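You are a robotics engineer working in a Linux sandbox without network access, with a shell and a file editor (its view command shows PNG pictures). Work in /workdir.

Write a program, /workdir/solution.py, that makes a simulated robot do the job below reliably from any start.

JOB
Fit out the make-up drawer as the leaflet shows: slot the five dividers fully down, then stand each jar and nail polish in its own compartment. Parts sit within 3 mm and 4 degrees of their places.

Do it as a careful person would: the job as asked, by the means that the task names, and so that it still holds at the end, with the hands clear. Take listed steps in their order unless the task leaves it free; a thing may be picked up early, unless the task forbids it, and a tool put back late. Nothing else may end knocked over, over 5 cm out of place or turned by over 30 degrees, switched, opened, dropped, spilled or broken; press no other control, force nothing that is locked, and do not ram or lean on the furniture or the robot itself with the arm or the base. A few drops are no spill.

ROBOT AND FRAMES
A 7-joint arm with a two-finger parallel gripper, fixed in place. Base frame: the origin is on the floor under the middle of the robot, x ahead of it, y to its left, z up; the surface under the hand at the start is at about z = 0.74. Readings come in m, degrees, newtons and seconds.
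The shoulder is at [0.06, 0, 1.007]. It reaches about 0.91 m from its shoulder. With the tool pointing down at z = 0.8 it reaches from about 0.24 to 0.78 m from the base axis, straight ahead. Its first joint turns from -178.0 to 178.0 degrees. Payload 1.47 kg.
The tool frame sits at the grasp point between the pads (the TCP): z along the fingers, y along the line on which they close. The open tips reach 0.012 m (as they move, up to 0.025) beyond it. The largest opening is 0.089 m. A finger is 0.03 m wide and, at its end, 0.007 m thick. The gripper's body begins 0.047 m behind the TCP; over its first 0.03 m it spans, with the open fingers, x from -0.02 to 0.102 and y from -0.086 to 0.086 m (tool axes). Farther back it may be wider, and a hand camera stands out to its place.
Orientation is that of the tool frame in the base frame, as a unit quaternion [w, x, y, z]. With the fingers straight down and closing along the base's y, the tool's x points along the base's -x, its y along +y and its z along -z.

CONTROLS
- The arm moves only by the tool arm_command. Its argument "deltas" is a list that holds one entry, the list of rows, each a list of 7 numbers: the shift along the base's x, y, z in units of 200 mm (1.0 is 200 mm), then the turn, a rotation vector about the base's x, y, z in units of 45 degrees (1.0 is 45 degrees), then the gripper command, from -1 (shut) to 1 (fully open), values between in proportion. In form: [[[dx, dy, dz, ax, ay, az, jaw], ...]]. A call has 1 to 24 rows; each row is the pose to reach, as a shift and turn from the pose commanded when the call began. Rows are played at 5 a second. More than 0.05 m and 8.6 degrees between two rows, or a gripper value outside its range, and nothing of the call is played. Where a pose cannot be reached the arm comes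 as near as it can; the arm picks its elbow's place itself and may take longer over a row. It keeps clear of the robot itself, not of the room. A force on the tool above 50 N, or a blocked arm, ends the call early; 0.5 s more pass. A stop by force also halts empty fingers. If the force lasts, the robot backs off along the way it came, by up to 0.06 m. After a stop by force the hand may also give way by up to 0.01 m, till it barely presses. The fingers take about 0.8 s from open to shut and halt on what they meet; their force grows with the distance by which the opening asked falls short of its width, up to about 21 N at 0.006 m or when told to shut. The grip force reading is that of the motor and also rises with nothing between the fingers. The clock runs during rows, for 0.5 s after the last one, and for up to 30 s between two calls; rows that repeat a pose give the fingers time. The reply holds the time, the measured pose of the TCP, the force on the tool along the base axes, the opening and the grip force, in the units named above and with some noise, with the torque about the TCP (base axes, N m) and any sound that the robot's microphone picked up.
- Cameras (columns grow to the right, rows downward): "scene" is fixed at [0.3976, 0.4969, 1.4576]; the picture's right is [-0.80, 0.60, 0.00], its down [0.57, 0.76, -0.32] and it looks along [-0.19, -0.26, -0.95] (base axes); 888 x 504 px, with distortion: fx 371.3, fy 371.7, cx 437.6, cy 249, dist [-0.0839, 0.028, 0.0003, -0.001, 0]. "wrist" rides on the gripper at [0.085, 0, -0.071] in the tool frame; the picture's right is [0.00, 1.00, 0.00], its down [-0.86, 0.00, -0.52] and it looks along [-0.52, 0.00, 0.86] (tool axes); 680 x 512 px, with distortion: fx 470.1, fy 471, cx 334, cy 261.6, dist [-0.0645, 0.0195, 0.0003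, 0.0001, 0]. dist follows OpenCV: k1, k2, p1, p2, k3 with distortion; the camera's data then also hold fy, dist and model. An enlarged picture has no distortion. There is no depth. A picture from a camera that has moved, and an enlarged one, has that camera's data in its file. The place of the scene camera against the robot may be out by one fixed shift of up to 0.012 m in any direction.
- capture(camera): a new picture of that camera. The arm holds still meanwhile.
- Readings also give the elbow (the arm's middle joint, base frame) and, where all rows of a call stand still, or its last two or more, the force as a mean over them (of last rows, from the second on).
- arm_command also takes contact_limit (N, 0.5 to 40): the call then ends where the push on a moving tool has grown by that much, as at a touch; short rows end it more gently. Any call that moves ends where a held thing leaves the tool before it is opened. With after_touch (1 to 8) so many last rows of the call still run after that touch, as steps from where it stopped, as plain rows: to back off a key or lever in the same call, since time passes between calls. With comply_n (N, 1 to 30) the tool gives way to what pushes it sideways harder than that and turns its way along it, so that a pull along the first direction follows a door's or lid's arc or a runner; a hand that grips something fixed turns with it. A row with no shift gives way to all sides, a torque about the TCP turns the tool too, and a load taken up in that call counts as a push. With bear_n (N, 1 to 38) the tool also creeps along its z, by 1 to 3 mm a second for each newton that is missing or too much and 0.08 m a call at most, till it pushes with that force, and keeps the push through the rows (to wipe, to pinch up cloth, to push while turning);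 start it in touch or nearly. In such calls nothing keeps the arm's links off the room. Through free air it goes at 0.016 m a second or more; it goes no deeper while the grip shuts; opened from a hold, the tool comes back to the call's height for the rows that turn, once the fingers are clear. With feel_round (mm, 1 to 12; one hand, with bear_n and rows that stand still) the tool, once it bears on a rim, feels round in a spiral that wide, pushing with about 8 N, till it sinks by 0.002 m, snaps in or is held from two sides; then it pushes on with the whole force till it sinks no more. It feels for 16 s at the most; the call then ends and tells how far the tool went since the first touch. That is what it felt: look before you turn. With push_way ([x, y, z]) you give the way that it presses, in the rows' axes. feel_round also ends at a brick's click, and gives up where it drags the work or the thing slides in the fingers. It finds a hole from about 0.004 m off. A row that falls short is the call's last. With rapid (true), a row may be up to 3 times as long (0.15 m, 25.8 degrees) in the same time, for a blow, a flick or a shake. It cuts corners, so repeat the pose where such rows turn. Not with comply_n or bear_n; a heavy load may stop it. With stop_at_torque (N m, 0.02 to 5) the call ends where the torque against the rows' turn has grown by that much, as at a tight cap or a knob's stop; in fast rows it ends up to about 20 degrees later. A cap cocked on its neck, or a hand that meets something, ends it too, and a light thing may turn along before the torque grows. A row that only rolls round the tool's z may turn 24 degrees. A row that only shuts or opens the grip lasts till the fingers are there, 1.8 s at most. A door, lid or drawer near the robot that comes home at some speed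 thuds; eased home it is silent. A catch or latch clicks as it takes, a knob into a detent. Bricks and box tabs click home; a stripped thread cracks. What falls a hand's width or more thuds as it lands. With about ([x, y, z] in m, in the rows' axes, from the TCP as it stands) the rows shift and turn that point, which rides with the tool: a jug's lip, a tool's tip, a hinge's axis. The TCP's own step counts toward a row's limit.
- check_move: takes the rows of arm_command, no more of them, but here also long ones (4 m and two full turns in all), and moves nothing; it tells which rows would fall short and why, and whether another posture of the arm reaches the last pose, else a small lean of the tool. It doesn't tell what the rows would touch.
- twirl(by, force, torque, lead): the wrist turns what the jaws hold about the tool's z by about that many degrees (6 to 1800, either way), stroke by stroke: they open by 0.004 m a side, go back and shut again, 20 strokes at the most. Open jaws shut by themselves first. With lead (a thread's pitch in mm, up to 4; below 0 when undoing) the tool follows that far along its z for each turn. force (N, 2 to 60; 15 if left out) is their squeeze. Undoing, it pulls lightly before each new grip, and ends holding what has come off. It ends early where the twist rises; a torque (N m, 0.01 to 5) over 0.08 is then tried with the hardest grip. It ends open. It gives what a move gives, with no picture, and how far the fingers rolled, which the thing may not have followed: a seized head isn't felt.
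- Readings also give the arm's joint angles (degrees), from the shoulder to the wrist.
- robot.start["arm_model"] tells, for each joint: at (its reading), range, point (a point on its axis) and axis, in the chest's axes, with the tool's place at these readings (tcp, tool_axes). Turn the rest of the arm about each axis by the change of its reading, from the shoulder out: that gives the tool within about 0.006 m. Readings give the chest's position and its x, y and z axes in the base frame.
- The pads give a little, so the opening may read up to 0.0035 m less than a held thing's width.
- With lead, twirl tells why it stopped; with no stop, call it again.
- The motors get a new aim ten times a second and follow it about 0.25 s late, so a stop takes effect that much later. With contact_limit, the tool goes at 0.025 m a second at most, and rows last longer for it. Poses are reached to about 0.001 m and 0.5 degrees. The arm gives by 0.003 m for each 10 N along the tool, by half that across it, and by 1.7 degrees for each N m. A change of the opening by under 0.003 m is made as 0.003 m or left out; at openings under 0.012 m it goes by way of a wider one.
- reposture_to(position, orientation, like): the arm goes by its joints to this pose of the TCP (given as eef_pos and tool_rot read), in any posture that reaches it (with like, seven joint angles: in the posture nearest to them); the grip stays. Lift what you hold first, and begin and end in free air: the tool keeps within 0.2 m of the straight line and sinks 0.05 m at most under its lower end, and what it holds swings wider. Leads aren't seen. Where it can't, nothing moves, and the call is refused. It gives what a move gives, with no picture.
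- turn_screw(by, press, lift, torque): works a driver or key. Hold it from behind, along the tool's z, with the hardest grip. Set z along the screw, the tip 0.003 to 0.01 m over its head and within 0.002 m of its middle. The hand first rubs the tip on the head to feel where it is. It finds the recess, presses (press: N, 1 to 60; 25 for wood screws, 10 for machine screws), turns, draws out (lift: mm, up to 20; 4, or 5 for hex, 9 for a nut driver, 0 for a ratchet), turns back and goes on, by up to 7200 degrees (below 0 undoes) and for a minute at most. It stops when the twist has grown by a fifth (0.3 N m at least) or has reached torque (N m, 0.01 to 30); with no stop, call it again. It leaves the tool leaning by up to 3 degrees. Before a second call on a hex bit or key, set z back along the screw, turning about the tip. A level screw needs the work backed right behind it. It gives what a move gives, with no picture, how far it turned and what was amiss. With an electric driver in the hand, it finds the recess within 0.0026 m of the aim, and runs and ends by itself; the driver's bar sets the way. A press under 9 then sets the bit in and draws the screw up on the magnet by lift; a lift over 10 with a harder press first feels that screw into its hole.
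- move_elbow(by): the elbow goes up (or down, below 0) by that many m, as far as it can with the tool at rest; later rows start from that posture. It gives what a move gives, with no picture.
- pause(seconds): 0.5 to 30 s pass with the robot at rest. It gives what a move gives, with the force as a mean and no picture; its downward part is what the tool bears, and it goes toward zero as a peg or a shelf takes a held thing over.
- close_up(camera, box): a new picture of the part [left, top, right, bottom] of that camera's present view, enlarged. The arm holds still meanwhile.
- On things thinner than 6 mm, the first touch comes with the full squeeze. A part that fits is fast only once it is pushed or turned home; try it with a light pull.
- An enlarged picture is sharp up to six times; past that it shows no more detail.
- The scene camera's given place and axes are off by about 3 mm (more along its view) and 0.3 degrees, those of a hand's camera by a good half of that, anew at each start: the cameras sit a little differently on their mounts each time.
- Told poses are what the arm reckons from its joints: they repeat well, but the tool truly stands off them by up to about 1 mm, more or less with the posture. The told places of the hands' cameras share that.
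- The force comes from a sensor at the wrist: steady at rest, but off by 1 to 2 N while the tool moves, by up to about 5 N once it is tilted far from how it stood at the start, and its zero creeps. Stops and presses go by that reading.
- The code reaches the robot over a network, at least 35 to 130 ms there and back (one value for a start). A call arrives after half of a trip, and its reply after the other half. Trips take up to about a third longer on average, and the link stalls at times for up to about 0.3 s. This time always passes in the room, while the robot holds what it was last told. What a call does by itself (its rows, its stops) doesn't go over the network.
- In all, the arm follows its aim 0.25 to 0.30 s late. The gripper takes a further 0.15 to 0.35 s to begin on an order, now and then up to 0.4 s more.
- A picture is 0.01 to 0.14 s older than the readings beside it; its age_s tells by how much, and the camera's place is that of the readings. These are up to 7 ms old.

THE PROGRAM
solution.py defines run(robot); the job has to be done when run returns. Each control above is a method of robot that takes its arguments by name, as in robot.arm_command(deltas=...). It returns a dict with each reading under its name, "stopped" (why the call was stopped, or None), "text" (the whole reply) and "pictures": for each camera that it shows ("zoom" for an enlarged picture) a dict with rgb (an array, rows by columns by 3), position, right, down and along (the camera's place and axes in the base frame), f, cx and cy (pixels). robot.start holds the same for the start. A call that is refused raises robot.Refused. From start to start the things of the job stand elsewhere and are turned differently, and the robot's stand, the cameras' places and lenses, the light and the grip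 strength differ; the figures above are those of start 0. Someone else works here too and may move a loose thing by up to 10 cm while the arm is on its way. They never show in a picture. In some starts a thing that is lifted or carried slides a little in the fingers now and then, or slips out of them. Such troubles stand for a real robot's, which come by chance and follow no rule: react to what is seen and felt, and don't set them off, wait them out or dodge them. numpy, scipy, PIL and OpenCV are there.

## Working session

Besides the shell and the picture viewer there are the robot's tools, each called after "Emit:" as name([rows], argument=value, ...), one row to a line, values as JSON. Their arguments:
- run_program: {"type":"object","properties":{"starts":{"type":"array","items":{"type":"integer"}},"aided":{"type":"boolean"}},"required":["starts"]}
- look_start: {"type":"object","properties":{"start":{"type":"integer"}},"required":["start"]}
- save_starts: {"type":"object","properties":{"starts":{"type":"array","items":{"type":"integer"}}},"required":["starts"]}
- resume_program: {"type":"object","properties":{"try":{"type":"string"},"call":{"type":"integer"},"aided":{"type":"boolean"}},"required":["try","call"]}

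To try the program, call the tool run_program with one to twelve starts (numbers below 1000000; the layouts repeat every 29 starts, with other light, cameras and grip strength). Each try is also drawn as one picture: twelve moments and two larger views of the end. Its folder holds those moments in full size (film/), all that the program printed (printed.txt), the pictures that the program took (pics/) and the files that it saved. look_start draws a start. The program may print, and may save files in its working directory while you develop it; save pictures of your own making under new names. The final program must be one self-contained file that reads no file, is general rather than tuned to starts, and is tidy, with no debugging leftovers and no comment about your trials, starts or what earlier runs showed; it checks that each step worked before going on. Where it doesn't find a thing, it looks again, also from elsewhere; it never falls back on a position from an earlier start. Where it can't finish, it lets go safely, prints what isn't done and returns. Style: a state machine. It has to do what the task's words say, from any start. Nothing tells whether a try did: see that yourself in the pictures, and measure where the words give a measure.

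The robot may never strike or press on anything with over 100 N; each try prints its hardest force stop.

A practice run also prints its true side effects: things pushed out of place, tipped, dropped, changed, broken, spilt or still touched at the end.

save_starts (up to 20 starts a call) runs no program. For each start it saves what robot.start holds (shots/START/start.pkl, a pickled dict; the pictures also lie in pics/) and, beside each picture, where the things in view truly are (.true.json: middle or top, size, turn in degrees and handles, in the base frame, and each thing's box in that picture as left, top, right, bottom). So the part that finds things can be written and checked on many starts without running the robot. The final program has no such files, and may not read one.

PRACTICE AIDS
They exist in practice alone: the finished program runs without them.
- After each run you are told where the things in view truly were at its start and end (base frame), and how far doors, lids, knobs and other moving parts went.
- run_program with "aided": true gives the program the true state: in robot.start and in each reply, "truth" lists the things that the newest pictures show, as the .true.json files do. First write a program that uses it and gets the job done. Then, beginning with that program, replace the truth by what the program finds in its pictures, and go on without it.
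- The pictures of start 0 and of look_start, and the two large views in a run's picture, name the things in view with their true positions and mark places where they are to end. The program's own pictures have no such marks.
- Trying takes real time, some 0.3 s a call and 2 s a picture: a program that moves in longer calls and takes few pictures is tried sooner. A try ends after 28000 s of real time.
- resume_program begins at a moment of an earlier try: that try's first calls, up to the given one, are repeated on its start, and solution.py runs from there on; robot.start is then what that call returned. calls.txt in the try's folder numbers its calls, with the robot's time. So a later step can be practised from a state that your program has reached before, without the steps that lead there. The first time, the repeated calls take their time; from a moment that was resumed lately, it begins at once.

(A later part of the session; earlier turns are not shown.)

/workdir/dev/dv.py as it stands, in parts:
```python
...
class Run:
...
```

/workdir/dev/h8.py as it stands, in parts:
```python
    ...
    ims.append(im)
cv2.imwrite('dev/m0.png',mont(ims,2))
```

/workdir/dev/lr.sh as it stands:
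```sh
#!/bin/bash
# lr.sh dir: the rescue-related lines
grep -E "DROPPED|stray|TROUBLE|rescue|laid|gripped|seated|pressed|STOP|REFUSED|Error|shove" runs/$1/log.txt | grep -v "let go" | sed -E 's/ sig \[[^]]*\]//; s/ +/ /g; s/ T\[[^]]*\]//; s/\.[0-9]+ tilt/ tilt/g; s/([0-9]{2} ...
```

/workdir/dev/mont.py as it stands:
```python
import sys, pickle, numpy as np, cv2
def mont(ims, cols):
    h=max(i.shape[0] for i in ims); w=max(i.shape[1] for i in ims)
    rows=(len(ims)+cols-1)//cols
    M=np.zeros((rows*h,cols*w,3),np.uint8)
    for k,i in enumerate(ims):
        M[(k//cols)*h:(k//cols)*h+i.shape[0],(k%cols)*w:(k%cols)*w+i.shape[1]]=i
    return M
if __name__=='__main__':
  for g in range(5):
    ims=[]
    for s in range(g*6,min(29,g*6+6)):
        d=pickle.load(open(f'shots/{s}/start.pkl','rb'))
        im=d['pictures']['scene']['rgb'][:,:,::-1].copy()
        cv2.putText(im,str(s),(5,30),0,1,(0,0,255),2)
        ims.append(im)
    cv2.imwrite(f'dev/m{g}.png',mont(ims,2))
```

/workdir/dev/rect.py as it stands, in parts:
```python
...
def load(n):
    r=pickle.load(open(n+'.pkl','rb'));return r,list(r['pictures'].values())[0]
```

Emit:
run_program(starts=[2,19,0,21,11,8], aided=true)

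```text
start 2: the program ran to its end; ended at 904 s after 549 calls; force stops 0; side effects: none; picture: runs/036_start2/film.png
truly, at the start (base frame, m): make-up drawer middle [0.292, 0.442, 0.788], turned -45.0 degrees; long divider middle [0.056, 0.665, 0.769], turned 45.0 degrees; long divider middle [0.08, 0.641, 0.769], turned 45.0 degrees; short divider middle [0.104, 0.617, 0.769], turned 45.0 degrees; short divider middle [0.128, 0.593, 0.769], turned 45.0 degrees; short divider middle [0.151, 0.569, 0.769], turned 45.0 degrees; pink jar middle [0.604, 0.308, 0.777], turned 31.0 degrees; blue jar middle [0.381, 0.091, 0.777], turned -50.0 degrees; yellow jar middle [0.481, 0.252, 0.777], turned -135.0 degrees; red nail polish middle [0.472, 0.355, 0.779], turned 62.0 degrees; purple nail polish middle [0.521, 0.441, 0.779], turned -144.0 degrees; teal nail polish middle [0.364, 0.178, 0.779], turned -140.0 degrees; green work board middle [0.285, 0.435, 0.751], turned -45.0 degrees; drawer leaflet middle [0.515, 0.671, 0.873], turned -40.0 degrees
truly, at the end (base frame, m): make-up drawer middle [0.287, 0.449, 0.788], turned -45.0 degrees; long divider middle [0.273, 0.435, 0.775], turned 135.0 degrees; long divider middle [0.319, 0.48, 0.775], turned 135.0 degrees; short divider middle [0.25, 0.504, 0.775], turned 44.0 degrees; short divider middle [0.296, 0.457, 0.775], turned 44.0 degrees; short divider middle [0.341, 0.411, 0.775], turned 44.0 degrees; pink jar middle [0.604, 0.308, 0.777], turned 31.0 degrees; blue jar middle [0.381, 0.091, 0.777], turned -50.0 degrees; yellow jar middle [0.481, 0.252, 0.777], turned -135.0 degrees; red nail polish middle [0.472, 0.355, 0.779], turned 62.0 degrees; purple nail polish middle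 [0.521, 0.441, 0.779], turned -144.0 degrees; teal nail polish middle [0.364, 0.178, 0.779], turned -140.0 degrees; green work board middle [0.285, 0.435, 0.751], turned -45.0 degrees; drawer leaflet middle [0.515, 0.671, 0.873], turned -40.0 degrees
Trouble in carry_divider (long divider): let go: the held thing left the tool
Trouble in slot_divider (long divider): let go: the held thing left the tool
Trouble in pick_divider (short divider): stopped in row 4: the held thing left the tool; the commanded pose is now the measured one
Trouble in carry_divider (short divider): let go: the held thing left the tool
Trouble in slot_divider (short divider): let go: the held thing left the tool
Trouble in carry_divider (short divider): let go: the held thing left the tool
dividers done [np.True_, np.True_, True, np.True_, np.True_] 6

start 19: the program ran to its end; ended at 2239 s after 1181 calls; force stops 0; side effects: none; picture: runs/036_start19/film.png
truly, at the start (base frame, m): make-up drawer middle [0.232, 0.504, 0.788], turned -45.0 degrees; long divider middle [-0.005, 0.727, 0.769], turned 45.0 degrees; long divider middle [0.019, 0.703, 0.769], turned 45.0 degrees; short divider middle [0.043, 0.679, 0.769], turned 45.0 degrees; short divider middle [0.068, 0.655, 0.769], turned 45.0 degrees; short divider middle [0.092, 0.631, 0.769], turned 45.0 degrees; pink jar middle [0.574, 0.362, 0.777], turned -138.0 degrees; blue jar middle [0.174, 0.327, 0.777], turned 156.0 degrees; yellow jar middle [0.316, 0.166, 0.777], turned -166.0 degrees; red nail polish middle [0.401, 0.369, 0.779], turned -49.0 degrees; purple nail polish middle [0.478, 0.461, 0.779], turned 35.0 degrees; teal nail polish middle [0.342, 0.305, 0.779], turned 172.0 degrees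; folded teal t-shirt middle [0.596, 0.125, 0.771], turned -44.0 degrees; folded teal t-shirt middle [0.599, 0.134, 0.75], turned -46.0 degrees; green work board middle [0.225, 0.497, 0.751], turned -45.0 degrees; chest leaflet middle [0.805, 0.437, 0.873], turned -45.0 degrees
truly, at the end (base frame, m): make-up drawer middle [0.232, 0.504, 0.788], turned -45.0 degrees; long divider middle [0.218, 0.49, 0.775], turned 135.0 degrees; long divider middle [0.264, 0.536, 0.775], turned -45.0 degrees; short divider middle [0.195, 0.559, 0.775], turned 45.0 degrees; short divider middle [0.312, 0.682, 0.749], turned 113.0 degrees; short divider middle [0.089, 0.633, 0.783], turned 45.0 degrees; pink jar middle [0.574, 0.362, 0.777], turned -138.0 degrees; blue jar middle [0.174, 0.327, 0.777], turned 156.0 degrees; yellow jar middle [0.316, 0.166, 0.777], turned -166.0 degrees; red nail polish middle [0.401, 0.369, 0.779], turned -49.0 degrees; purple nail polish middle [0.478, 0.461, 0.779], turned 35.0 degrees; teal nail polish middle [0.342, 0.305, 0.779], turned 172.0 degrees; drawer leaflet middle [0.452, 0.74, 0.873], turned -53.0 degrees; green work board middle [0.225, 0.497, 0.751], turned -45.0 degrees
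Trouble in carry_divider (long divider): let go: the held thing left the tool
Trouble in carry_divider (long divider): let go: the held thing left the tool
Trouble in carry_divider (short divider): let go: the held thing left the tool
Trouble in set_fallen (short divider): stopped in row 11: the held thing left the tool; the commanded pose is now the measured one
Trouble in carry_divider (short divider): let go: the held thing left the tool
Trouble in set_fallen (short divider): stopped in row 5: the held thing left the tool; the commanded pose is now the measured one
Trouble in search_divider (short divider): a short divider is not found
Trouble in search_divider (short divider): a short divider is not found
Trouble in search_divider (short divider): a short divider is not found
Trouble in search_divider (short divider): a short divider is not found
Trouble in search_divider (short divider): a short divider is not found
Trouble in search_divider (short divider): a short divider is not found
Trouble in search_divider (short divider): a short divider is not found
Trouble in search_divider (short divider): a short divider is not found
Trouble in search_divider (short divider): a short divider is not found
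Trouble in search_divider (short divider): a short divider is not found
Trouble in search_divider (short divider): a short divider is not found
Trouble in search_divider (short divider): a short divider is not found
Trouble in search_divider (short divider): a short divider is not found
Trouble in search_divider (short divider): a short divider is not found
Trouble in search_divider (short divider): a short divider is not found
Trouble in carry_divider (short divider): let go: the held thing left the tool
Trouble in search_divider (short divider): a short divider is not found
Trouble in search_divider (short divider): a short divider is not found
Trouble in search_divider (short divider): a short divider is not found
Trouble in search_divider (short divider): a short divider is not found
Trouble in search_divider (short divider): Singular matrix
Trouble in search_divider (short divider): a short divider is not found
Trouble in search_divider (short divider): a short divider is not found
Trouble in lift_fallen (short divider): stopped in row 3: the held thing left the tool; the commanded pose is now the measured one
dividers done [np.True_, np.True_, np.True_, False, False] 30

start 0: the program ran to its end; ended at 927 s after 606 calls; force stops 0; side effects: none; picture: runs/036_start0/film.png
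truly, at the start (base frame, m): make-up drawer middle [0.214, 0.509, 0.788], turned -47.0 degrees; long divider middle [-0.016, 0.74, 0.769], turned 43.0 degrees; long divider middle [0.008, 0.715, 0.769], turned 43.0 degrees; short divider middle [0.031, 0.69, 0.769], turned 43.0 degrees; short divider middle [0.054, 0.665, 0.769], turned 43.0 degrees; short divider middle [0.077, 0.64, 0.769], turned 43.0 degrees; pink jar middle [0.479, 0.303, 0.777], turned 40.0 degrees; blue jar middle [0.154, 0.311, 0.777], turned -79.0 degrees; yellow jar middle [0.296, 0.149, 0.777], turned 49.0 degrees; red nail polish middle [0.391, 0.39, 0.779], turned 173.0 degrees; purple nail polish middle [0.566, 0.465, 0.758], turned -48.0 degrees; teal nail polish middle [0.341, 0.311, 0.779], turned 175.0 degrees; green work board middle [0.207, 0.502, 0.751], turned -47.0 degrees
truly, at the end (base frame, m): make-up drawer middle [0.214, 0.509, 0.788], turned -47.0 degrees; long divider middle [0.2, 0.496, 0.775], turned 133.0 degrees; long divider middle [0.246, 0.54, 0.775], turned 133.0 degrees; short divider middle [0.179, 0.565, 0.775], turned 43.0 degrees; short divider middle [0.223, 0.518, 0.775], turned 43.0 degrees; short divider middle [0.268, 0.471, 0.775], turned 43.0 degrees; pink jar middle [0.479, 0.303, 0.777], turned 40.0 degrees; blue jar middle [0.154, 0.311, 0.777], turned -79.0 degrees; yellow jar middle [0.296, 0.149, 0.777], turned 49.0 degrees; red nail polish middle [0.391, 0.39, 0.779], turned 173.0 degrees; purple nail polish middle [0.566, 0.465, 0.758], turned -48.0 degrees; teal nail polish middle [0.341, 0.311, 0.779], turned 175.0 degrees; green work board middle [0.207, 0.503, 0.751], turned -47.0 degrees; drawer leaflet middle [0.433, 0.746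, 0.873], turned -37.0 degrees
Trouble in pick_divider (long divider): let go: the held thing left the tool
Trouble in slot_divider (long divider): the divider does not go in
Trouble in carry_divider (long divider): let go: the held thing left the tool
Trouble in carry_divider (short divider): let go: the held thing left the tool
solution.py:615: RuntimeWarning: invalid value encountered in sqrt
  return result.x * spread, np.sqrt(np.diag(np.linalg.inv(result.jac.T @ result.jac))) * spread
Trouble in carry_divider (short divider): let go: the held thing left the tool
Trouble in carry_divider (short divider): let go: the held thing left the tool
dividers done [np.True_, np.True_, np.True_, np.True_, np.True_] 6

start 21: the program ran to its end; ended at 893 s after 260 calls; force stops 0; side effects: none; picture: runs/036_start21/film.png
truly, at the start (base frame, m): make-up drawer middle [0.197, 0.534, 0.788], turned -44.0 degrees; long divider middle [-0.043, 0.754, 0.769], turned 46.0 degrees; long divider middle [-0.019, 0.73, 0.769], turned 46.0 degrees; short divider middle [0.006, 0.707, 0.769], turned 46.0 degrees; short divider middle [0.03, 0.683, 0.769], turned 46.0 degrees; short divider middle [0.054, 0.659, 0.769], turned 46.0 degrees; pink jar middle [0.535, 0.44, 0.777], turned -60.0 degrees; blue jar middle [0.377, 0.198, 0.774], turned -65.0 degrees; yellow jar middle [0.503, 0.325, 0.774], turned 57.0 degrees; red nail polish middle [0.447, 0.494, 0.779], turned -69.0 degrees; purple nail polish middle [0.404, 0.555, 0.779], turned 55.0 degrees; teal nail polish middle [0.29, 0.27, 0.779], turned -165.0 degrees; green work board middle [0.19, 0.527, 0.751], turned -44.0 degrees; drawer leaflet middle [0.476, 0.74, 0.873], turned -42.0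 degrees
truly, at the end (base frame, m): make-up drawer middle [0.197, 0.534, 0.788], turned -44.0 degrees; long divider middle [-0.041, 0.726, 0.769], turned 46.0 degrees; long divider middle [-0.019, 0.73, 0.769], turned 46.0 degrees; short divider middle [0.006, 0.707, 0.769], turned 46.0 degrees; short divider middle [0.03, 0.683, 0.769], turned 46.0 degrees; short divider middle [0.054, 0.659, 0.769], turned 46.0 degrees; pink jar middle [0.535, 0.44, 0.777], turned -60.0 degrees; blue jar middle [0.377, 0.198, 0.774], turned -65.0 degrees; yellow jar middle [0.503, 0.325, 0.774], turned 57.0 degrees; red nail polish middle [0.447, 0.494, 0.779], turned -69.0 degrees; purple nail polish middle [0.404, 0.555, 0.779], turned 55.0 degrees; teal nail polish middle [0.29, 0.27, 0.779], turned -165.0 degrees; purple t-shirt middle [-0.126, 0.874, 0.773], its own corners (two of the hem, then the upper outer ends) [[-0.07, 0.85, 0.741], [-0.139, 0.852, 0.741], [-0.193, 0.956, 0.744], [-0.12, 0.92, 0.741]], the middle of its top edge [-0.114, 0.904, 0.802], 18% lying open; green work board middle [0.19, 0.527, 0.751], turned -44.0 degrees
Trouble in carry_divider (long divider): let go: the held thing left the tool
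Trouble in plan_rescue (long divider): there is no way to take a fallen divider
Trouble in plan_rescue (long divider): there is no way to take a fallen divider
Trouble in plan_rescue (long divider): there is no way to take a fallen divider
Trouble in plan_rescue (long divider): there is no way to take a fallen divider
Trouble in plan_rescue (long divider): there is no way to take a fallen divider
Trouble in plan_rescue (long divider): there is no way to take a fallen divider
Trouble in lift_fallen (long divider): the part is not between the fingers
Trouble in plan_rescue (long divider): there is no way to take a fallen divider
Trouble in plan_rescue (long divider): there is no way to take a fallen divider
Trouble in plan_rescue (long divider): there is no way to take a fallen divider
Trouble in plan_rescue (long divider): there is no way to take a fallen divider
Trouble in plan_rescue (long divider): there is no way to take a fallen divider
Trouble in lift_fallen (long divider): the part is not between the fingers
Trouble in plan_rescue (long divider): there is no way to take a fallen divider
Trouble in plan_rescue (long divider): there is no way to take a fallen divider
Trouble in plan_rescue (long divider): there is no way to take a fallen divider
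Trouble in plan_rescue (long divider): there is no way to take a fallen divider
Trouble in plan_rescue (long divider): there is no way to take a fallen divider
Trouble in plan_rescue (long divider): there is no way to take a fallen divider
Trouble in plan_rescue (long divider): there is no way to take a fallen divider
Trouble in plan_rescue (long divider): there is no way to take a fallen divider
Trouble in plan_rescue (long divider): there is no way to take a fallen divider
Trouble in plan_rescue (long divider): there is no way to take a fallen divider
Trouble in plan_rescue (long divider): there is no way to take a fallen divider
Trouble in lift_fallen (long divider): the part is not between the fingers
Trouble in plan_rescue (long divider): there is no way to take a fallen divider
Trouble in plan_rescue (long divider): there is no way to take a fallen divider
Trouble in plan_rescue (long divider): there is no way to take a fallen divider
Trouble in plan_rescue (long divider): there is no way to take a fallen divider
dividers done [False, False, False, False, False] 30

start 11: the program ran to its end; ended at 2387 s after 1099 calls; force stops 0; side effects: none; picture: runs/036_start11/film.png
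truly, at the start (base frame, m): make-up drawer middle [0.234, 0.551, 0.788], turned -44.0 degrees; long divider middle [-0.006, 0.771, 0.769], turned 46.0 degrees; long divider middle [0.019, 0.747, 0.769], turned 46.0 degrees; short divider middle [0.043, 0.723, 0.769], turned 46.0 degrees; short divider middle [0.067, 0.7, 0.769], turned 46.0 degrees; short divider middle [0.092, 0.676, 0.769], turned 46.0 degrees; pink jar middle [0.277, 0.299, 0.777], turned 133.0 degrees; blue jar middle [0.389, 0.217, 0.777], turned -130.0 degrees; yellow jar middle [0.156, 0.385, 0.777], turned 12.0 degrees; red nail polish middle [0.401, 0.363, 0.779], turned 134.0 degrees; purple nail polish middle [0.483, 0.495, 0.779], turned -79.0 degrees; teal nail polish middle [0.437, 0.443, 0.779], turned -51.0 degrees; folded teal t-shirt middle [0.631, 0.16, 0.771], turned -44.0 degrees
truly, at the end (base frame, m): make-up drawer middle [0.234, 0.551, 0.788], turned -44.0 degrees; long divider middle [0.22, 0.538, 0.775], turned 136.0 degrees; long divider middle [0.265, 0.583, 0.775], turned 136.0 degrees; short divider middle [0.196, 0.606, 0.775], turned 46.0 degrees; short divider middle [0.152, 0.707, 0.759], turned 49.0 degrees; short divider middle [0.242, 0.56, 0.775], turned 46.0 degrees; yellow jar middle [0.156, 0.386, 0.777], turned 12.0 degrees; teal nail polish middle [0.437, 0.443, 0.779], turned -51.0 degrees; green work board middle [0.227, 0.544, 0.751], turned -44.0 degrees; drawer leaflet middle [0.482, 0.75, 0.873], turned -50.0 degrees
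Trouble in carry_divider (long divider): let go: the held thing left the tool
Trouble in carry_divider (long divider): let go: the held thing left the tool
Trouble in pick_divider (short divider): let go: the held thing left the tool
Trouble in carry_divider (short divider): let go: the held thing left the tool
Trouble in search_divider (short divider): a short divider is not found
Trouble in pick_divider (short divider): the fingers met something
Trouble in plan_rescue (short divider): there is no way to take a fallen divider
Trouble in plan_rescue (short divider): there is no way to take a fallen divider
Trouble in plan_rescue (short divider): there is no way to take a fallen divider
Trouble in set_fallen (short divider): let go: the held thing left the tool
Trouble in lift_fallen (short divider): the part is not between the fingers
Trouble in lift_fallen (short divider): the part is not between the fingers
Trouble in search_divider (short divider): a short divider is not found
Trouble in search_divider (short divider): a short divider is not found
Trouble in search_divider (short divider): a short divider is not found
Trouble in search_divider (short divider): a short divider is not found
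Trouble in lift_fallen (short divider): the part is not between the fingers
Trouble in search_divider (short divider): a short divider is not found
Trouble in search_divider (short divider): a short divider is not found
Trouble in search_divider (short divider): a short divider is not found
Trouble in search_divider (short divider): a short divider is not found
Trouble in search_divider (short divider): a short divider is not found
Trouble in search_divider (short divider): a short divider is not found
Trouble in plan_rescue (short divider): there is no way to take a fallen divider
Trouble in plan_rescue (short divider): there is no way to take a fallen divider
Trouble in plan_rescue (short divider): there is no way to take a fallen divider
Trouble in plan_rescue (short divider): there is no way to take a fallen divider
Trouble in plan_rescue (short divider): there is no way to take a fallen divider
Trouble in plan_rescue (short divider): there is no way to take a fallen divider
Trouble in plan_rescue (short divider): there is no way to take a fallen divider
dividers done [np.True_, np.True_, np.True_, np.True_, False] 30

start 8: the program ran to its end; ended at 868 s after 553 calls; force stops 0; side effects: none; picture: runs/036_start8/film.png
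truly, at the start (base frame, m): make-up drawer middle [0.51, 0.3, 0.788], turned -90.0 degrees; long divider middle [0.5, 0.625, 0.769], turned 0.0 degrees; long divider middle [0.5, 0.591, 0.769], turned 0.0 degrees; short divider middle [0.5, 0.557, 0.769], turned 0.0 degrees; short divider middle [0.5, 0.523, 0.769], turned 0.0 degrees; short divider middle [0.5, 0.489, 0.769], turned 0.0 degrees; pink jar middle [0.675, -0.004, 0.777], turned 124.0 degrees; blue jar middle [0.346, 0.285, 0.777], turned -177.0 degrees; yellow jar middle [0.575, -0.065, 0.773], turned -16.0 degrees; red nail polish middle [0.568, 0.05, 0.779], turned -14.0 degrees; purple nail polish middle [0.67, 0.148, 0.779], turned -98.0 degrees; teal nail polish middle [0.483, 0.108, 0.779], turned -37.0 degrees; green work board middle [0.5, 0.3, 0.751], turned -90.0 degrees
truly, at the end (base frame, m): make-up drawer middle [0.51, 0.299, 0.788], turned -90.0 degrees; long divider middle [0.49, 0.299, 0.775], turned 90.0 degrees; long divider middle [0.554, 0.299, 0.775], turned 90.0 degrees; short divider middle [0.522, 0.364, 0.775], turned 0.0 degrees; short divider middle [0.522, 0.299, 0.775], turned 0.0 degrees; short divider middle [0.523, 0.234, 0.775], turned 0.0 degrees; pink jar middle [0.675, -0.004, 0.777], turned 124.0 degrees; blue jar middle [0.346, 0.285, 0.777], turned -177.0 degrees; yellow jar middle [0.575, -0.066, 0.773], turned -16.0 degrees; red nail polish middle [0.568, 0.05, 0.779], turned -14.0 degrees; purple nail polish middle [0.67, 0.148, 0.779], turned -98.0 degrees; teal nail polish middle [0.483, 0.108, 0.779], turned -38.0 degrees; green work board middle [0.5, 0.3, 0.751], turned -90.0 degrees; drawer leaflet middle [0.828, 0.357, 0.873], turned -90.0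 degrees
Trouble in pick_divider (long divider): let go: the held thing left the tool
Trouble in pick_divider (long divider): let go: the held thing left the tool
Trouble in slot_divider (short divider): let go: the held thing left the tool
Trouble in slot_divider (short divider): let go: the held thing left the tool
Trouble in carry_divider (short divider): let go: the held thing left the tool
dividers done [np.True_, np.True_, np.True_, np.True_, True] 5
```

```bash
cd /workdir; sed -i 's/|laid|/|laid|landed|/' dev/lr.sh; for s in 19; do echo "#### $s"; dev/lr.sh 036_start$s 52 1 215 | grep -v "== plan_res" | sed -E 's/F\[[^]]*\]//; s/sup 0/s/'; done
```

```text
#### 19
[34] gripped R([ -7.4 724 792]  w4.0 ff26 )
[37] DROPPED 0 P([ -7.3 724 889] yaw 44 tilt 171)
[47] stray Fit([ -5.6 727 769] yaw -135 tilt 1.22 s.94 n 183) [ 0.0021 -0.0211 0.9998]
[57] gripped R([ -6.3 726 792]  w4.0 ff26 )
[101] seated -0.6326 0 [-0.19 0.4002 0. ]
[118] gripped R([ 18 702 793]  w4.0 ff25 )
[123] DROPPED 1 P([ 79 568 890] yaw 67 tilt 179)
[131] stray Fit([ 46 560 761] yaw -136 tilt 59 s.94 n 200) [-0.0036 0.8578 0.514 ]
[131] rescue 0.04 P([-38 464 779 ] yaw 43 tilt 149) P([-38 464 779 ] yaw 43 tilt 149) 0.052 P([192 583 823 ] yaw 12 tilt 90) P([316 611 843] yaw -167 tilt 180) [0.1276 0.0209 0. ]
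[138] landed [0.2107 0.0325 0.0608] 0 R([-38 464 779]  w52 ff0.2 )
[139] gripped R([-38 464 779]  w40 ff27 )
[146] laid P([316 612 841] yaw -167 tilt 179) [-0.1949 0.386 -2.5579] R([316 612 841]  w40 ff27 stopped in row 4: the force on the tool changed by as much as was asked; the commanded pose now lies o
[159] stray Fit([190 583 824 ] yaw 12 tilt 90 s.79 n 210) [-0.043 0.999 -0.0071]
[159] rescue 0.004 P([194 562 834] yaw 12 tilt 129) P([194 567 854] yaw 12 tilt 129) 0.02749 P([-15 693 769 ] yaw 45 tilt 0.0) P([-15 693 796] yaw 45 tilt 180) [0. 0. 0.0276]
[167] landed [ 0.24 -0.1869 0.0763] 0 R([195 566 854]  w27 ff0.2 )
[168] gripped R([195 567 854]  w4.0 ff25 )
[174] laid P([-15 693 804 ] yaw 44 tilt 179) [0.1772 0.1092 7.4282] R([-15 693 804 ]  w4.0 ff25 stopped in row 20: the force on the tool changed by as much as was asked; the commanded pose now lies o
[193] gripped R([-15 693 793]  w4.0 ff25 )
[244] seated -0.1718 2 [-0.9086 -0.3742 0. ]
[259] gripped R([ 42 677 793]  w4.0 ff25 )
[263] DROPPED 2 P([ 35 572 889] yaw 44 tilt 179)
[271] stray Fit([ 43 557 773] yaw -134 tilt 59 s.88 n 149) [-0.1171 -0.8524 0.5096]
[271] rescue 0.004 P([ 32 521 788] yaw 45 tilt 148) P([ 24 527 800 ] yaw 45 tilt 148) 0.02157 P([ 30 690 769 ] yaw 45 tilt 0.0) P([ 8. 668 796] yaw 45 tilt 180) [-0.0312 0. 0.0276]
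[278] landed [-0.1419 0.4424 0.3153] 0 R([ 24 527 800]  w21 ff0.0 )
[279] gripped R([ 25 526 799]  w4.0 ff25 )
[284] TROUBLE set_fallen stopped in row 11: the held thing left the tool; the commanded pose is now the measured one
[294] stray Fit([ 30 691 770] yaw 44 tilt 0.43 s.98 n 133) [-0.0025 0.0071 1. ]
[304] gripped R([ 30 691 793]  w4.0 ff25 )
[348] seated 0.1282 0 [-0.041 0. 0. ]
[363] gripped R([ 66 653 793]  w4.0 ff25 )
[368] DROPPED 3 P([207 527 889] yaw 44 tilt 179)
[376] stray Fit([159 563 810] yaw 42 tilt 91 s.70 n 94) [-0.2392 0.9708 -0.0198]
[376] rescue 0.04 P([163 565 829 ] yaw 42 tilt 166) P([163 565 829 ] yaw 42 tilt 166) 0.046 P([215 616 823 ] yaw -0 tilt 90) P([215 616 841] yaw -0 tilt 180) [0. 0.0189 0. ]
[383] landed [0.2882 0.2739 0.5512] 0 R([163 566 829]  w46 ff0.1 )
[384] gripped R([163 566 829]  w40 ff27 )
[390] laid P([215 617 839] yaw -0 tilt 179) [ 0.377 0.7794 -2.5579] R([215 617 839]  w40 ff28 stopped in row 4: the force on the tool changed by as much as was asked; the commanded pose now lies on 
[404] stray Fit([215 616 819] yaw 179 tilt 90 s.74 n 123) [ 0.0053 -1. -0.0029]
[404] rescue 0.004 P([215 595 829] yaw -0 tilt 129) P([215 600 849] yaw -0 tilt 129) 0.02749 P([ 54 666 769 ] yaw 45 tilt 0.0) P([ 54 666 796] yaw 45 tilt 180) [0. 0. 0.0276]
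[411] landed [ 0.0971 0.1148 -0.0268] 0 R([215 600 849]  w28 ff0.0 )
[412] gripped R([215 601 851]  w4.5 ff25 )
[414] STOP arm_command stopped in row 5: the held thing left the tool; the commanded pose is now the measured one
[414] TROUBLE set_fallen stopped in row 5: the held thing left the tool; the commanded pose is now the measured one
[423] stray Fit([332 608 784] yaw 105 tilt 65 s.28 n 52) [-0.0722 -0.9104 0.4074]
[430] stray Fit([320 627 789] yaw -79 tilt 92 s.41 n 77) [ 0.3418 -0.9389 -0.0397]
[439] stray Fit([322 631 796] yaw 100 tilt 66 s.47 n 97) [-0.3406 -0.8541 0.393 ]
[441] TROUBLE search_divider a short divider is not found
[450] stray Fit([326 610 804] yaw -76 tilt 63 s.43 n 89) [0.2441 0.8602 0.4478]
```

```bash
cd /workdir; for s in 21; do echo "#### $s"; dev/lr.sh 036_start$s 24 1 215 | grep -v "== plan_res" | grep -v "no way" | sed -E 's/F\[[^]]*\]//; s/sup 0/s/'; done; for s in 11; do echo "#### $s"; dev/lr.sh 036_start$s 62 16 215 | grep -v "== plan_res" | sed -E 's/F\[[^]]*\]//; s/sup 0/s/'; done
```

```text
#### 21
[32] gripped R([-46 750 793 ]  w4.0 ff22 )
[36] DROPPED 0 P([-42 683 888] yaw 45 tilt 160)
[44] stray Fit([-41 725 772] yaw 45 tilt 2.20 s.70 n 135) [0.0263 0.028 0.9993]
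[50] stray Fit([-41 725 769] yaw 45 tilt 0.19 s.96 n 148) [-3.0e-04 -3.2e-03 1.0e+00]
[56] stray Fit([-41 725 768] yaw 45 tilt 0.55 s.95 n 143) [-8.0e-04 -9.5e-03 1.0e+00]
[62] stray Fit([-41 725 768] yaw 45 tilt 0.10 s.95 n 143) [-2.0e-04 -1.7e-03 1.0e+00]
[68] stray Fit([-41 725 769] yaw -134 tilt 0.02 s.97 n 147) [-3.e-04 2.e-04 1.e+00]
[74] stray Fit([-41 725 769 ] yaw -134 tilt 0.06 s.91 n 159) [-1.e-03 -5.e-04 1.e+00]
[80] stray Fit([-37 730 788] yaw 45 tilt 8.46 s.63 n 133) [-3.000e-04 1.472e-01 9.891e-01]
[80] rescue 0.004 P([-33 726 823] yaw -134 tilt 171) P([-33 726 823] yaw -134 tilt 171) 0.012 P([ -3. 502 769 ] yaw 135 tilt 0.0) P([ -3. 502 803] yaw -44 tilt 180) [0. 0. 0.0346]
[88] landed [-0.2327 0.207 -0.2147] 0 R([-33 727 822]  w11 ff0.1 )
#### 11
[146] seated 0.4282 1 [-0.7816 0.2742 0. ]
[163] gripped R([ 16 745 793 ]  w4.1 ff26 )
[166] DROPPED 1 P([ 16 734 889 ] yaw 45 tilt 168)
[177] stray Fit([ 18 742 783] yaw -134 tilt 0.39 s.98 n 286) [-7.0e-04 -6.8e-03 1.0e+00]
[177] rescue 0.004 P([ 14 737 810] yaw 45 tilt 166) P([ 14 737 810] yaw 45 tilt 166) 0.012 P([-15 737 769 ] yaw 45 tilt 0.0) P([-19 733 795] yaw 45 tilt 166) [-0.0059 0. 0.0268]
[185] landed [-0.3827 0.1641 0.1301] 0 R([ 13 738 810]  w11 ff0.2 )
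[186] gripped R([ 13 738 810]  w4.1 ff25 )
[194] laid P([-19 733 796] yaw 45 tilt 166) [-0.3198 -0.0316 0.7581] R([-19 733 796]  w4.1 ff26 stopped in row 3: the force on the tool changed by as much as was asked; the commanded pose now lies 
[211] gripped R([-17 736 792]  w4.1 ff26 )
[256] seated 0.06519 0 [-0.2464 0.3014 0. ]
[271] gripped R([ 42 722 793]  w4.1 ff25 )
[273] DROPPED 2 P([ 41 723 854] yaw 46 tilt 176)
[282] stray Fit([ 41 724 770] yaw -133 tilt 0.94 s.99 n 129) [ 0.0069 -0.0149 0.9999]
[291] gripped R([ 41 723 793]  w4.1 ff26 )
[336] seated -0.2119 0 [-0.7871 -0.216 0. ]
[351] gripped R([ 66 700 793]  w4.1 ff25 )
[355] DROPPED 3 P([ 61 640 889] yaw 45 tilt 180)
[363] stray Fit([ 82 666 745] yaw 45 tilt 97 s.00 n 0) [ 0.0114 0.9919 -0.1266]
[369] stray Fit([ 86 640 655] yaw 31 tilt 87 s.00 n 0) [-0.2053 -0.9776 0.0453]
[377] stray Fit([158 367 798] yaw -134 tilt 107 s.00 n 0) [ 0.9558 0.0157 -0.2937]
[377] TROUBLE search_divider a short divider is not found
[385] stray Fit([ 80 669 746] yaw -134 tilt 95 s.72 n 48) [ 0.003 -0.9951 -0.0992]
[395] TROUBLE pick_divider the fingers met something
[403] stray Fit([ 80 669 746] yaw 46 tilt 103 s.73 n 38) [-0.0189 0.9709 -0.2389]
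[409] stray Fit([ 80 669 745] yaw 46 tilt 108 s.85 n 45) [-0.0175 0.9479 -0.318 ]
[409] TROUBLE plan_rescue there is no way to take a fallen divider
[415] stray Fit([ 71 677 748] yaw 46 tilt 171 s.40 n 45) [-0.0976 0.1151 -0.9886]
[421] stray Fit([ 75 676 766] yaw -133 tilt 24 s.91 n 94) [ 0.019 -0.4147 0.9098]
[421] shove P([-15 588 788] yaw 46 tilt 166) P([ 17 623 788] yaw 46 tilt 166)
[436] stray Fit([111 704 746] yaw 46 tilt 104 s.65 n 24) [-0.0213 0.9686 -0.2475]
[444] stray Fit([100 705 767] yaw -135 tilt 31 s.80 n 97) [-0.0312 -0.5159 0.8561]
[444] shove P([ 15 621 792 ] yaw 44 tilt 180) P([ 49 654 792 ] yaw 44 tilt 180)
[460] stray Fit([129 732 766] yaw 45 tilt 35 s.97 n 116) [-5.000e-04 5.770e-01 8.167e-01]
[460] TROUBLE plan_rescue there is no way to take a fallen divider
[470] stray Fit([129 732 768] yaw 45 tilt 35 s.92 n 167) [-0.0147 0.5817 0.8132]
[470] TROUBLE plan_rescue there is no way to take a fallen divider
[478] stray Fit([129 732 766] yaw 45 tilt 35 s.98 n 171) [4.000e-04 5.845e-01 8.114e-01]
[485] stray Fit([ 92 675 768] yaw 45 tilt 7.83 s.90 n 91) [-0.0085 0.1359 0.9907]
[485] rescue 0.004 P([ 48 631 796] yaw 45 tilt 172) P([ 42 636 796] yaw 45 tilt 172) 0.0167 P([ 30 735 769 ] yaw 45 tilt 0.0) P([-13 690 796] yaw 45 tilt 180) [-0.0624 0. 0.0276]
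[492] landed [-0.0547 -0.2435 -0.2749] 0 R([ 42 636 796]  w17 ff0.0 )
[493] gripped R([ 44 635 795]  w4.1 ff25 )
[495] DROPPED 4 P([ 42 637 980] yaw 45 tilt 172)
[502] stray Fit([129 722 768] yaw 44 tilt 97 s.49 n 116) [ 0.0361 0.9909 -0.13 ]
[509] stray Fit([132 725 770] yaw 45 tilt 99 s.66 n 146) [ 0.0321 0.9855 -0.1665]
[509] rescue 0.0402 P([121 712 798] yaw 45 tilt 176) P([121 713 788] yaw 45 tilt 176) 0.0462 P([348 522 823 ] yaw -102 tilt 90) P([354 537 841] yaw -102 tilt 174) [-0.0156 0.0186 -0.002 ]
[518] landed [-0.3837 0.204 3.1303] 0.0025 R([121 713 791]  w45 ff0.0 )
[519] gripped R([115 715 792 ]  w8.2 ff28 )
[521] TROUBLE lift_fallen the part is not between the fingers
[532] stray Fit([ 98 704 780] yaw 45 tilt 11 s.58 n 92) [-0.0349 0.1935 0.9805]
[532] rescue 0.004 P([102 701 807] yaw 45 tilt 168) P([102 701 807] yaw 45 tilt 168) 0.012 P([ 54 711 769 ] yaw 45 tilt 0.0) P([ 54 711 796] yaw 45 tilt 180) [0. 0. 0.0276]
[540] landed [0.0818 0.3822 0.206 ] 0 R([102 702 807]  w11 ff0.1 )
```

```bash
cd /workdir; cat > dev/h12.py <<'E'
import sys; sys.path.insert(0,'/workdir/dev')
from dv import *
tot={}
for d in sorted(glob.glob('runs/0[2-3]*_start*')):
    if not os.path.exists(d+'/calls.pkl'): continue
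    st,calls=pickle.load(open(d+'/calls.pkl','rb')); log=open(d+'/log.txt').read()
    states=[(int(m.group(1)),m.group(2),m.group(3)) for m in re.finditer(r'\[(\d+)\] == (\w+) ?(.*)',log)]
    grips=[int(m.group(1)) for m in re.finditer(r'\[(\d+)\] gripped',log)]
    for i,(n,k,r) in enumerate(calls,1):
        if isinstance(r,dict) and r.get('stopped') and 'left the tool' in r['stopped']:
            g=[x for x in grips if x<i]
            if not g: continue
            g=calls[g[-1]-1][2]; s=[x for x in states if x[0]<i and x[1]!='free_slots'][-1]
            dp=np.array(r['eef_pos'])-g['eef_pos']
            if 'divider' in s[2] or len(sys.argv)>1: print(d[5:],i,s[1],s[2],'dt %.1f'%(r['clock']-g['clock']),'up %.0f side %.0f'%(dp[2]*1e3,np.hypot(*dp[:2])*1e3))
            else: tot.setdefault(s[1],[]).append((round(r['clock']-g['clock'],1),round(dp[2]*1e3)))
print(tot)
E
python3 dev/h12.py
```

```text
020_start16 78 set_fallen long divider dt 8.8 up 26 side 348
020_start16 215 divider_grasp long divider dt 2.8 up 60 side 1
020_start2 73 divider_grasp long divider dt 3.1 up 60 side 0
023_start319 292 pick_divider short divider dt 2.6 up 60 side 0
023_start319 310 pick_divider short divider dt 2.8 up 60 side 1
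023_start322 34 carry_divider long divider dt 4.3 up 96 side 1
023_start331 102 pick_divider long divider dt 2.7 up 61 side 1
024_start13 35 carry_divider long divider dt 4.1 up 96 side 0
024_start2 32 pick_divider long divider dt 1.4 up 21 side 0
024_start2 53 carry_divider long divider dt 9.3 up 96 side 323
024_start2 274 pick_divider short divider dt 2.6 up 60 side 0
024_start2 292 pick_divider short divider dt 2.0 up 27 side 0
025_start356 302 pick_divider short divider dt 2.9 up 60 side 0
036_start19 284 set_fallen short divider dt 11.1 up 76 side 143
036_start19 414 set_fallen short divider dt 2.9 up 129 side 2
036_start19 1172 lift_fallen short divider dt 1.1 up 19 side 0
036_start2 213 pick_divider short divider dt 1.7 up 20 side 0
{'carry_item': [(2.6, 67), (6.3, 96), (6.5, 124), (5.1, 96), (3.0, 93), (2.8, 72), (5.6, 96), (3.4, 95), (2.9, 85), (2.8, 72)], 'pick_item': [(1.5, 20), (1.5, 19), (1.7, 19)], 'set_item': [(14.5, -26)], 'recover': [(19.9, 76)]}
```

```bash
cd /workdir; cat > dev/h13.py <<'E'
import sys; sys.path.insert(0,'/workdir/dev')
from h1 import *
ims=[]
for d,ns in (('036_start19',(271,404,423,430)),('036_start11',(363,385,421,460)),('036_start21',(50,))):
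    r=Run('runs/'+d)
    for n in ns:
        k=[q for q in sorted(r.files) if q<=n][-1]; im=cv2.resize(cv2.imread(r.files[k]),None,fx=.72,fy=.72)
        cv2.putText(im,'%s %d'%(d[4:],k),(5,20),0,.6,(0,255,255),2); ims.append(im)
cv2.imwrite('dev/m0.png',mont(ims,3))
E
python3 dev/h13.py
```

```text
(no output)
```

View /workdir/dev/m0.png

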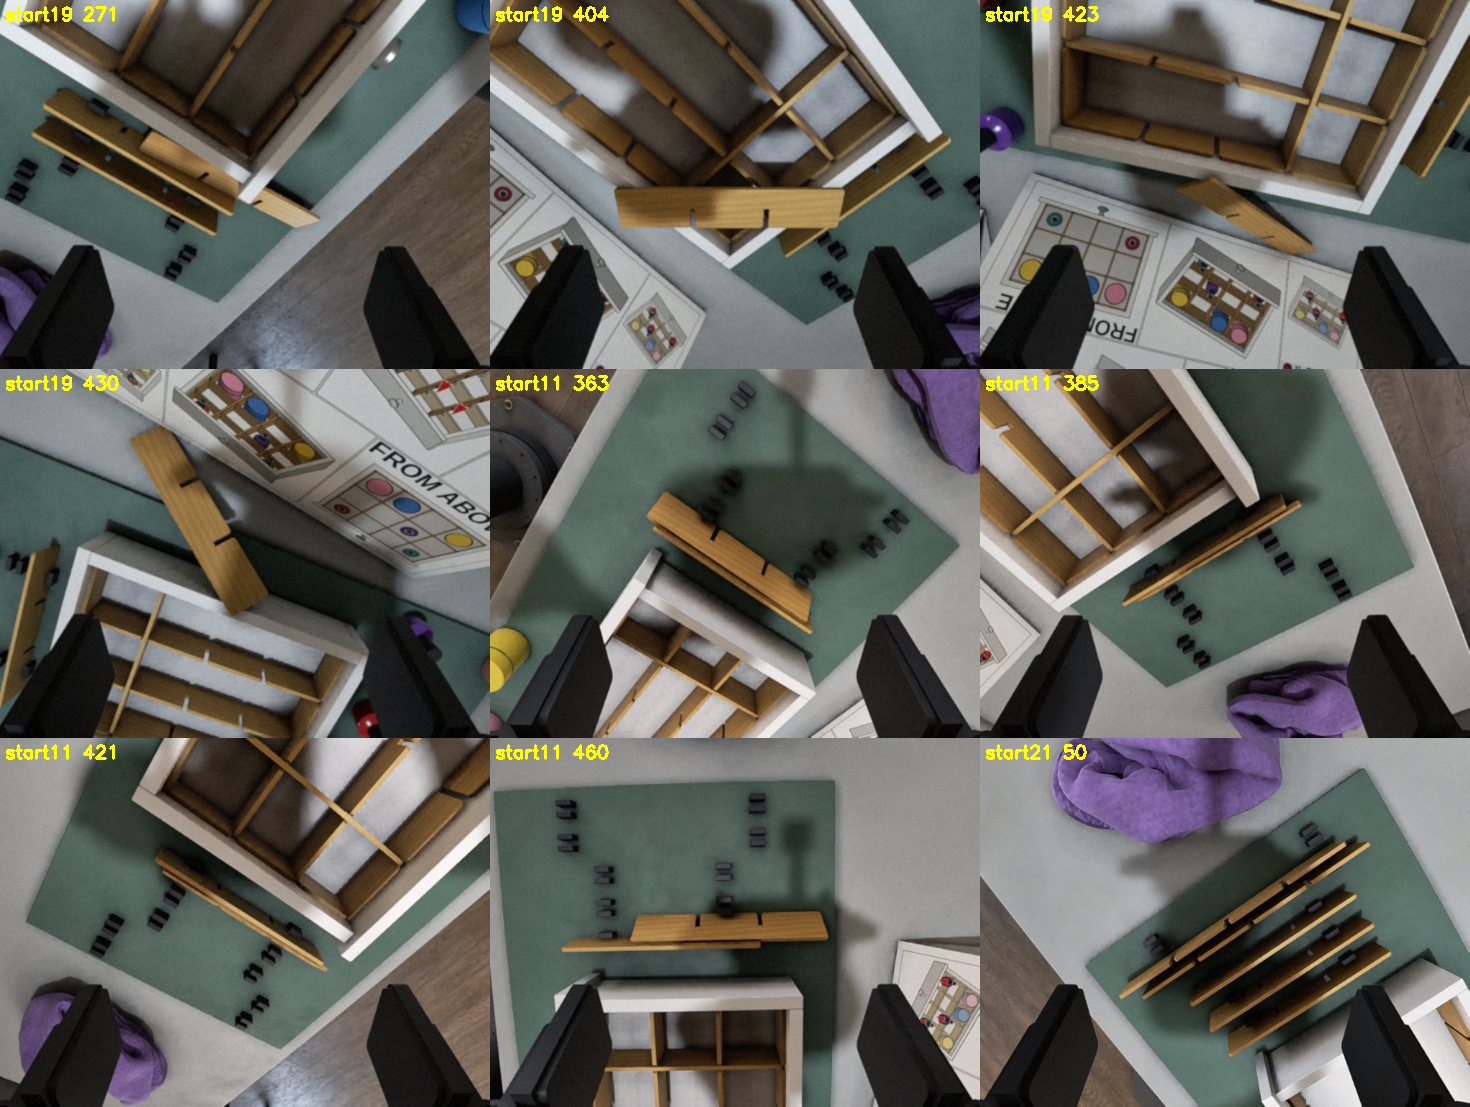

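```bash
cd /workdir; awk '/^class Traces/,0' dev/src/p3_find.py | head -120; grep -n "^def \|^class " dev/src/p2_vision.py dev/src/p3_find.py | cut -d: -f3 | tr '\n' ';' | cut -c1-1800
```

```text
class Traces:
    """What a view shows of a stray divider: wood where the known things have none."""
    STEP = 3

    def __init__(self, view, things, board):
        grid = np.stack(np.meshgrid(*(np.arange(0, size, self.STEP) for size in view.size)), -1)
        rays = view.rays(grid)
        material, depth = (values.reshape(grid.shape[:2])
                           for values in cast(view.eye, rays.reshape(-1, 3), things, WHITE))
        beside = abs(apply(invert(board.pose), view.eye + rays * depth[..., None])[..., 1]) > BOARD_HALF[1] + 0.02
        known = cv2.dilate((np.isin(material, (WOOD, OTHER)) | beside).astype(np.uint8), np.ones((3, 3)))
        wood = view.likeness(WOOD) > 0.5
        strays = grid[(wood & (view.hidden == 0))[::self.STEP, ::self.STEP] & (known == 0)]
        self.view, self.depth = view, cv2.erode(depth.astype(np.float32), np.ones((3, 3)))
        self.strays = np.random.default_rng(0).permutation(strays)[:max(len(strays) // 12, 40)]
        self.from_wood = cv2.distanceTransform((~wood & (view.hidden == 0)).astype(np.uint8), cv2.DIST_L2, 5)

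    def misses(self, pose, half):
        """How many pixels the strays lie outside a plate, and the plate's visible points from any wood."""
        view, h = self.view, DIVIDER_HEIGHT / 2
        ends = view.project(apply(pose, [(-half, 0, -h), (half, 0, -h), (half, 0, h), (-half, 0, h)]))
        sides, offsets = np.roll(ends, -1, 0) - ends, self.strays[:, None] - ends
        share = np.clip((offsets * sides).sum(2) / ((sides * sides).sum(1) + 1e-6), 0, 1)
        apart = np.linalg.norm(offsets - share[..., None] * sides, axis=2).min(1)
        left = sides[:, 0] * offsets[..., 1] > sides[:, 1] * offsets[..., 0]
        outside = np.where(left.all(1) | ~left.any(1), 0, np.maximum(apart - 2.5, 0))
        points = apply(pose, face_points(half))
        pixels = view.project(points)
        visible = view.sample(self.depth, pixels / self.STEP) > np.linalg.norm(points - view.eye, axis=1) - 0.004
        return np.concatenate([outside, view.sample(self.from_wood, pixels) * visible])


@lru_cache(maxsize=None)
def face_points(half):
    return np.array(list(product(np.linspace(-half, half, 12) * 0.99, (0,), (-0.0195, -0.007, 0.007, 0.0195))))


def trace_line(traces):
    """The middle of the traces and the direction along them, roughly; None if there are hardly any."""
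    points = np.vstack([t.view.on_level(t.strays, BOARD_Z + 0.03) for t in traces])
    if len(points) < 20:
        return None
    pairs = np.random.default_rng(0).choice(points, (200, 2))
    bands = [(abs(local[:, 0]) < 0.14) & (abs(local[:, 1]) < 0.025) for local in (
        apply(invert(level_pose((a + b) / 2, np.arctan2(b[1] - a[1], b[0] - a[0]))), points) for a, b in pairs)]
    points = points[max(bands, key=np.sum)]
    x, y, _ = np.linalg.svd(points - points.mean(0), full_matrices=False)[2][0]
    return level_pose(points.mean(0), np.arctan2(y, x))


def notch_contrast(views, divider, pose):
    """How much a divider stands out along the lines where its notches should be."""
    way, slots = NOTCHES[divider]
    points = np.array(list(product(slots, np.linspace(-0.008, 0.008, 33), (0,), np.linspace(0.007, 0.016, 4) * way)))
    points = apply(pose, np.column_stack([points[:, 0] + points[:, 1], points[:, 2:]])).reshape(-1, 4, 3)
    contrasts = []
    for view in views:
        pixels = view.project(points)
        shade = np.log(view.sample(view.rgb, pixels) + 12).reshape(len(slots), 33, 4, 3)
        before, after = shade[:, 10:-10] - shade[:, :-20], shade[:, 10:-10] - shade[:, 20:]
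        line = np.where(before * after > 0, np.minimum(abs(before), abs(after)), 0).max(3)
        facing = abs(unit(view.eye - pose[:3, 3]) @ pose[:3, 1])
        contrasts.append(facing * np.median(line, axis=2).max(1).mean())
    return np.mean(contrasts)


def locate_divider(traces, kind, others):
    """Fit a divider to its traces in any posture, then to its edges; its notches tell which way up it is."""
    line, half, views = trace_line(traces), DIVIDER_LENGTH[kind] / 2, [t.view for t in traces]
    if line is None:
        return Fit(None)
    found = []
    for roll, shift in product(np.arange(0, 180, 45) * DEG, (-0.03, 0.03)):
        pose = nudge(line, (shift, 0, 0, roll, 0, 0))

        def misses(change):
            return np.concatenate([t.misses(nudge(pose, change), half) for t in traces])
        for scale in (12, 2):
            pose = nudge(pose, solve(misses, np.full(6, 1e-3), ANYWHERE, scale)[0])
        found.append((np.log1p(misses(np.zeros(6)) ** 2 / 4).sum(), pose))
    fits = []
    for cost, pose in sorted(found, key=lambda f: f[0])[:4]:
        pose = max(pose, pose @ UPSIDE_DOWN, key=lambda p: notch_contrast(views, kind, p) + 0.02 * p[2, 2])
        fit = fit_thing(views, Body(divider_boxes(kind), pose), NEARBY, others, (7, 4, 2.5, 2))
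        fits.append((fit.count * fit.support - cost / 2, fit))
    note('found', *[(round(c), round(k)) for (c, _), (k, _) in zip(sorted(found, key=lambda f: f[0]), fits)])
    return max(fits, key=lambda f: f[0])[1]


# ---------------------------------------------------------------- the leaflet

# The card's frame: in the middle of its foot, x to the right, y up along its face.
CARD = make_pose((0, 0, 0), turn((60 * DEG, 0, 0)))
CARD_HALF, CARD_HEIGHT = 0.213, 0.306
RULES_ACROSS = [((-0.2, y), (0.2, y)) for y in (0.010, 0.1416, 0.2735)]
RULES_UPWARD = [((x, 0.010), (x, 0.2735)) for x in (-0.2026, -0.1018, 0.2026)] + [
    ((0.0, 0.1416), (0.0, 0.2735)), ((0.1018, 0.1416), (0.1018, 0.2735)), ((0.0508, 0.010), (0.0508, 0.1416))]
PLAN_MIDDLE, PLAN_SCALE = np.array([0.1265, 0.0717]), 0.429


def on_card(pose, points):
    points = np.asarray(points)
    return apply(pose @ CARD, np.concatenate([points, np.zeros_like(points[..., :1])], -1))


def seek_leaflet(view, guess):
    """Find the leaflet by the rules between its panels, in a view that has it upright."""
    light = -view.darkness
    ridges = [ramp(np.minimum(np.roll(light, 3, axis), np.roll(light, -3, axis)) - light, 0.015, 0.02)
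              for axis in (0, 1)]
    lines = [np.vstack([np.linspace(a, b, 24) for a, b in rules]) for rules in (RULES_ACROSS, RULES_UPWARD)]
    pose, score = guess, 0.0
    for reach, yaw_reach, step, width in ((0.11, 14 * DEG, 0.004, 5), (0.008, 2 * DEG, 0.001, 2)):
        images = [cv2.dilate(cv2.blur(ridge, shape[::-1]), np.ones((width, width), np.uint8))
                  for ridge, shape in zip(ridges, ((1, 5), (5, 1)))]
        pose, score = search_level(view, pose, lambda p: [(i, on_card(p, x)) for i, x in zip(images, lines)],
                                   reach, np.linspace(-yaw_reach, yaw_reach, 21), step)
    return pose, score


def ramp(value, middle, width);def white_balance(picture);class View;def cast(eye, rays, things, ground);def search_level(view, start, pattern, reach, yaws, step);def search_body(view, body, reach, yaws, step, ground);def seek_body(view, body, reach, yaw_reach, ground=GREEN);def seek_drawer(view);def edge_points(boxes, spacing=0.006);def profiles(view, image, pixels, normals, reach);def steepest(values, steps);class Marks;def box_marks(view, body, others, reach);def outline_points(view, pose, rings, count);def in_sight(view, item, points, normals, others, cover);def outline_marks(view, item, others, reach);def rim_marks(view, item, others, reach);class Fit;def solve(misses, start, spread, scale);def fit_thing(views, thing, spread, others=(), reaches=(7, 4, 2.5, 2), find_marks=None);def calibrate(fits);def blob_rays(view, item);def item_seeds(views, item);def groove_contrast(views, pose);def right_way_up(views, item);def locate_item(views, item, others, wanted);def grounded(item, grounds);def refit_item(views, item, others);class Traces;def face_points(half);def trace_line(traces);def notch_contrast(views, divider, pose);def locate_divider(traces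, kind, others);def on_card(pose, points);def seek_leaflet(view, guess);def plan_corners(pose);def read_plan(view, pose);
```

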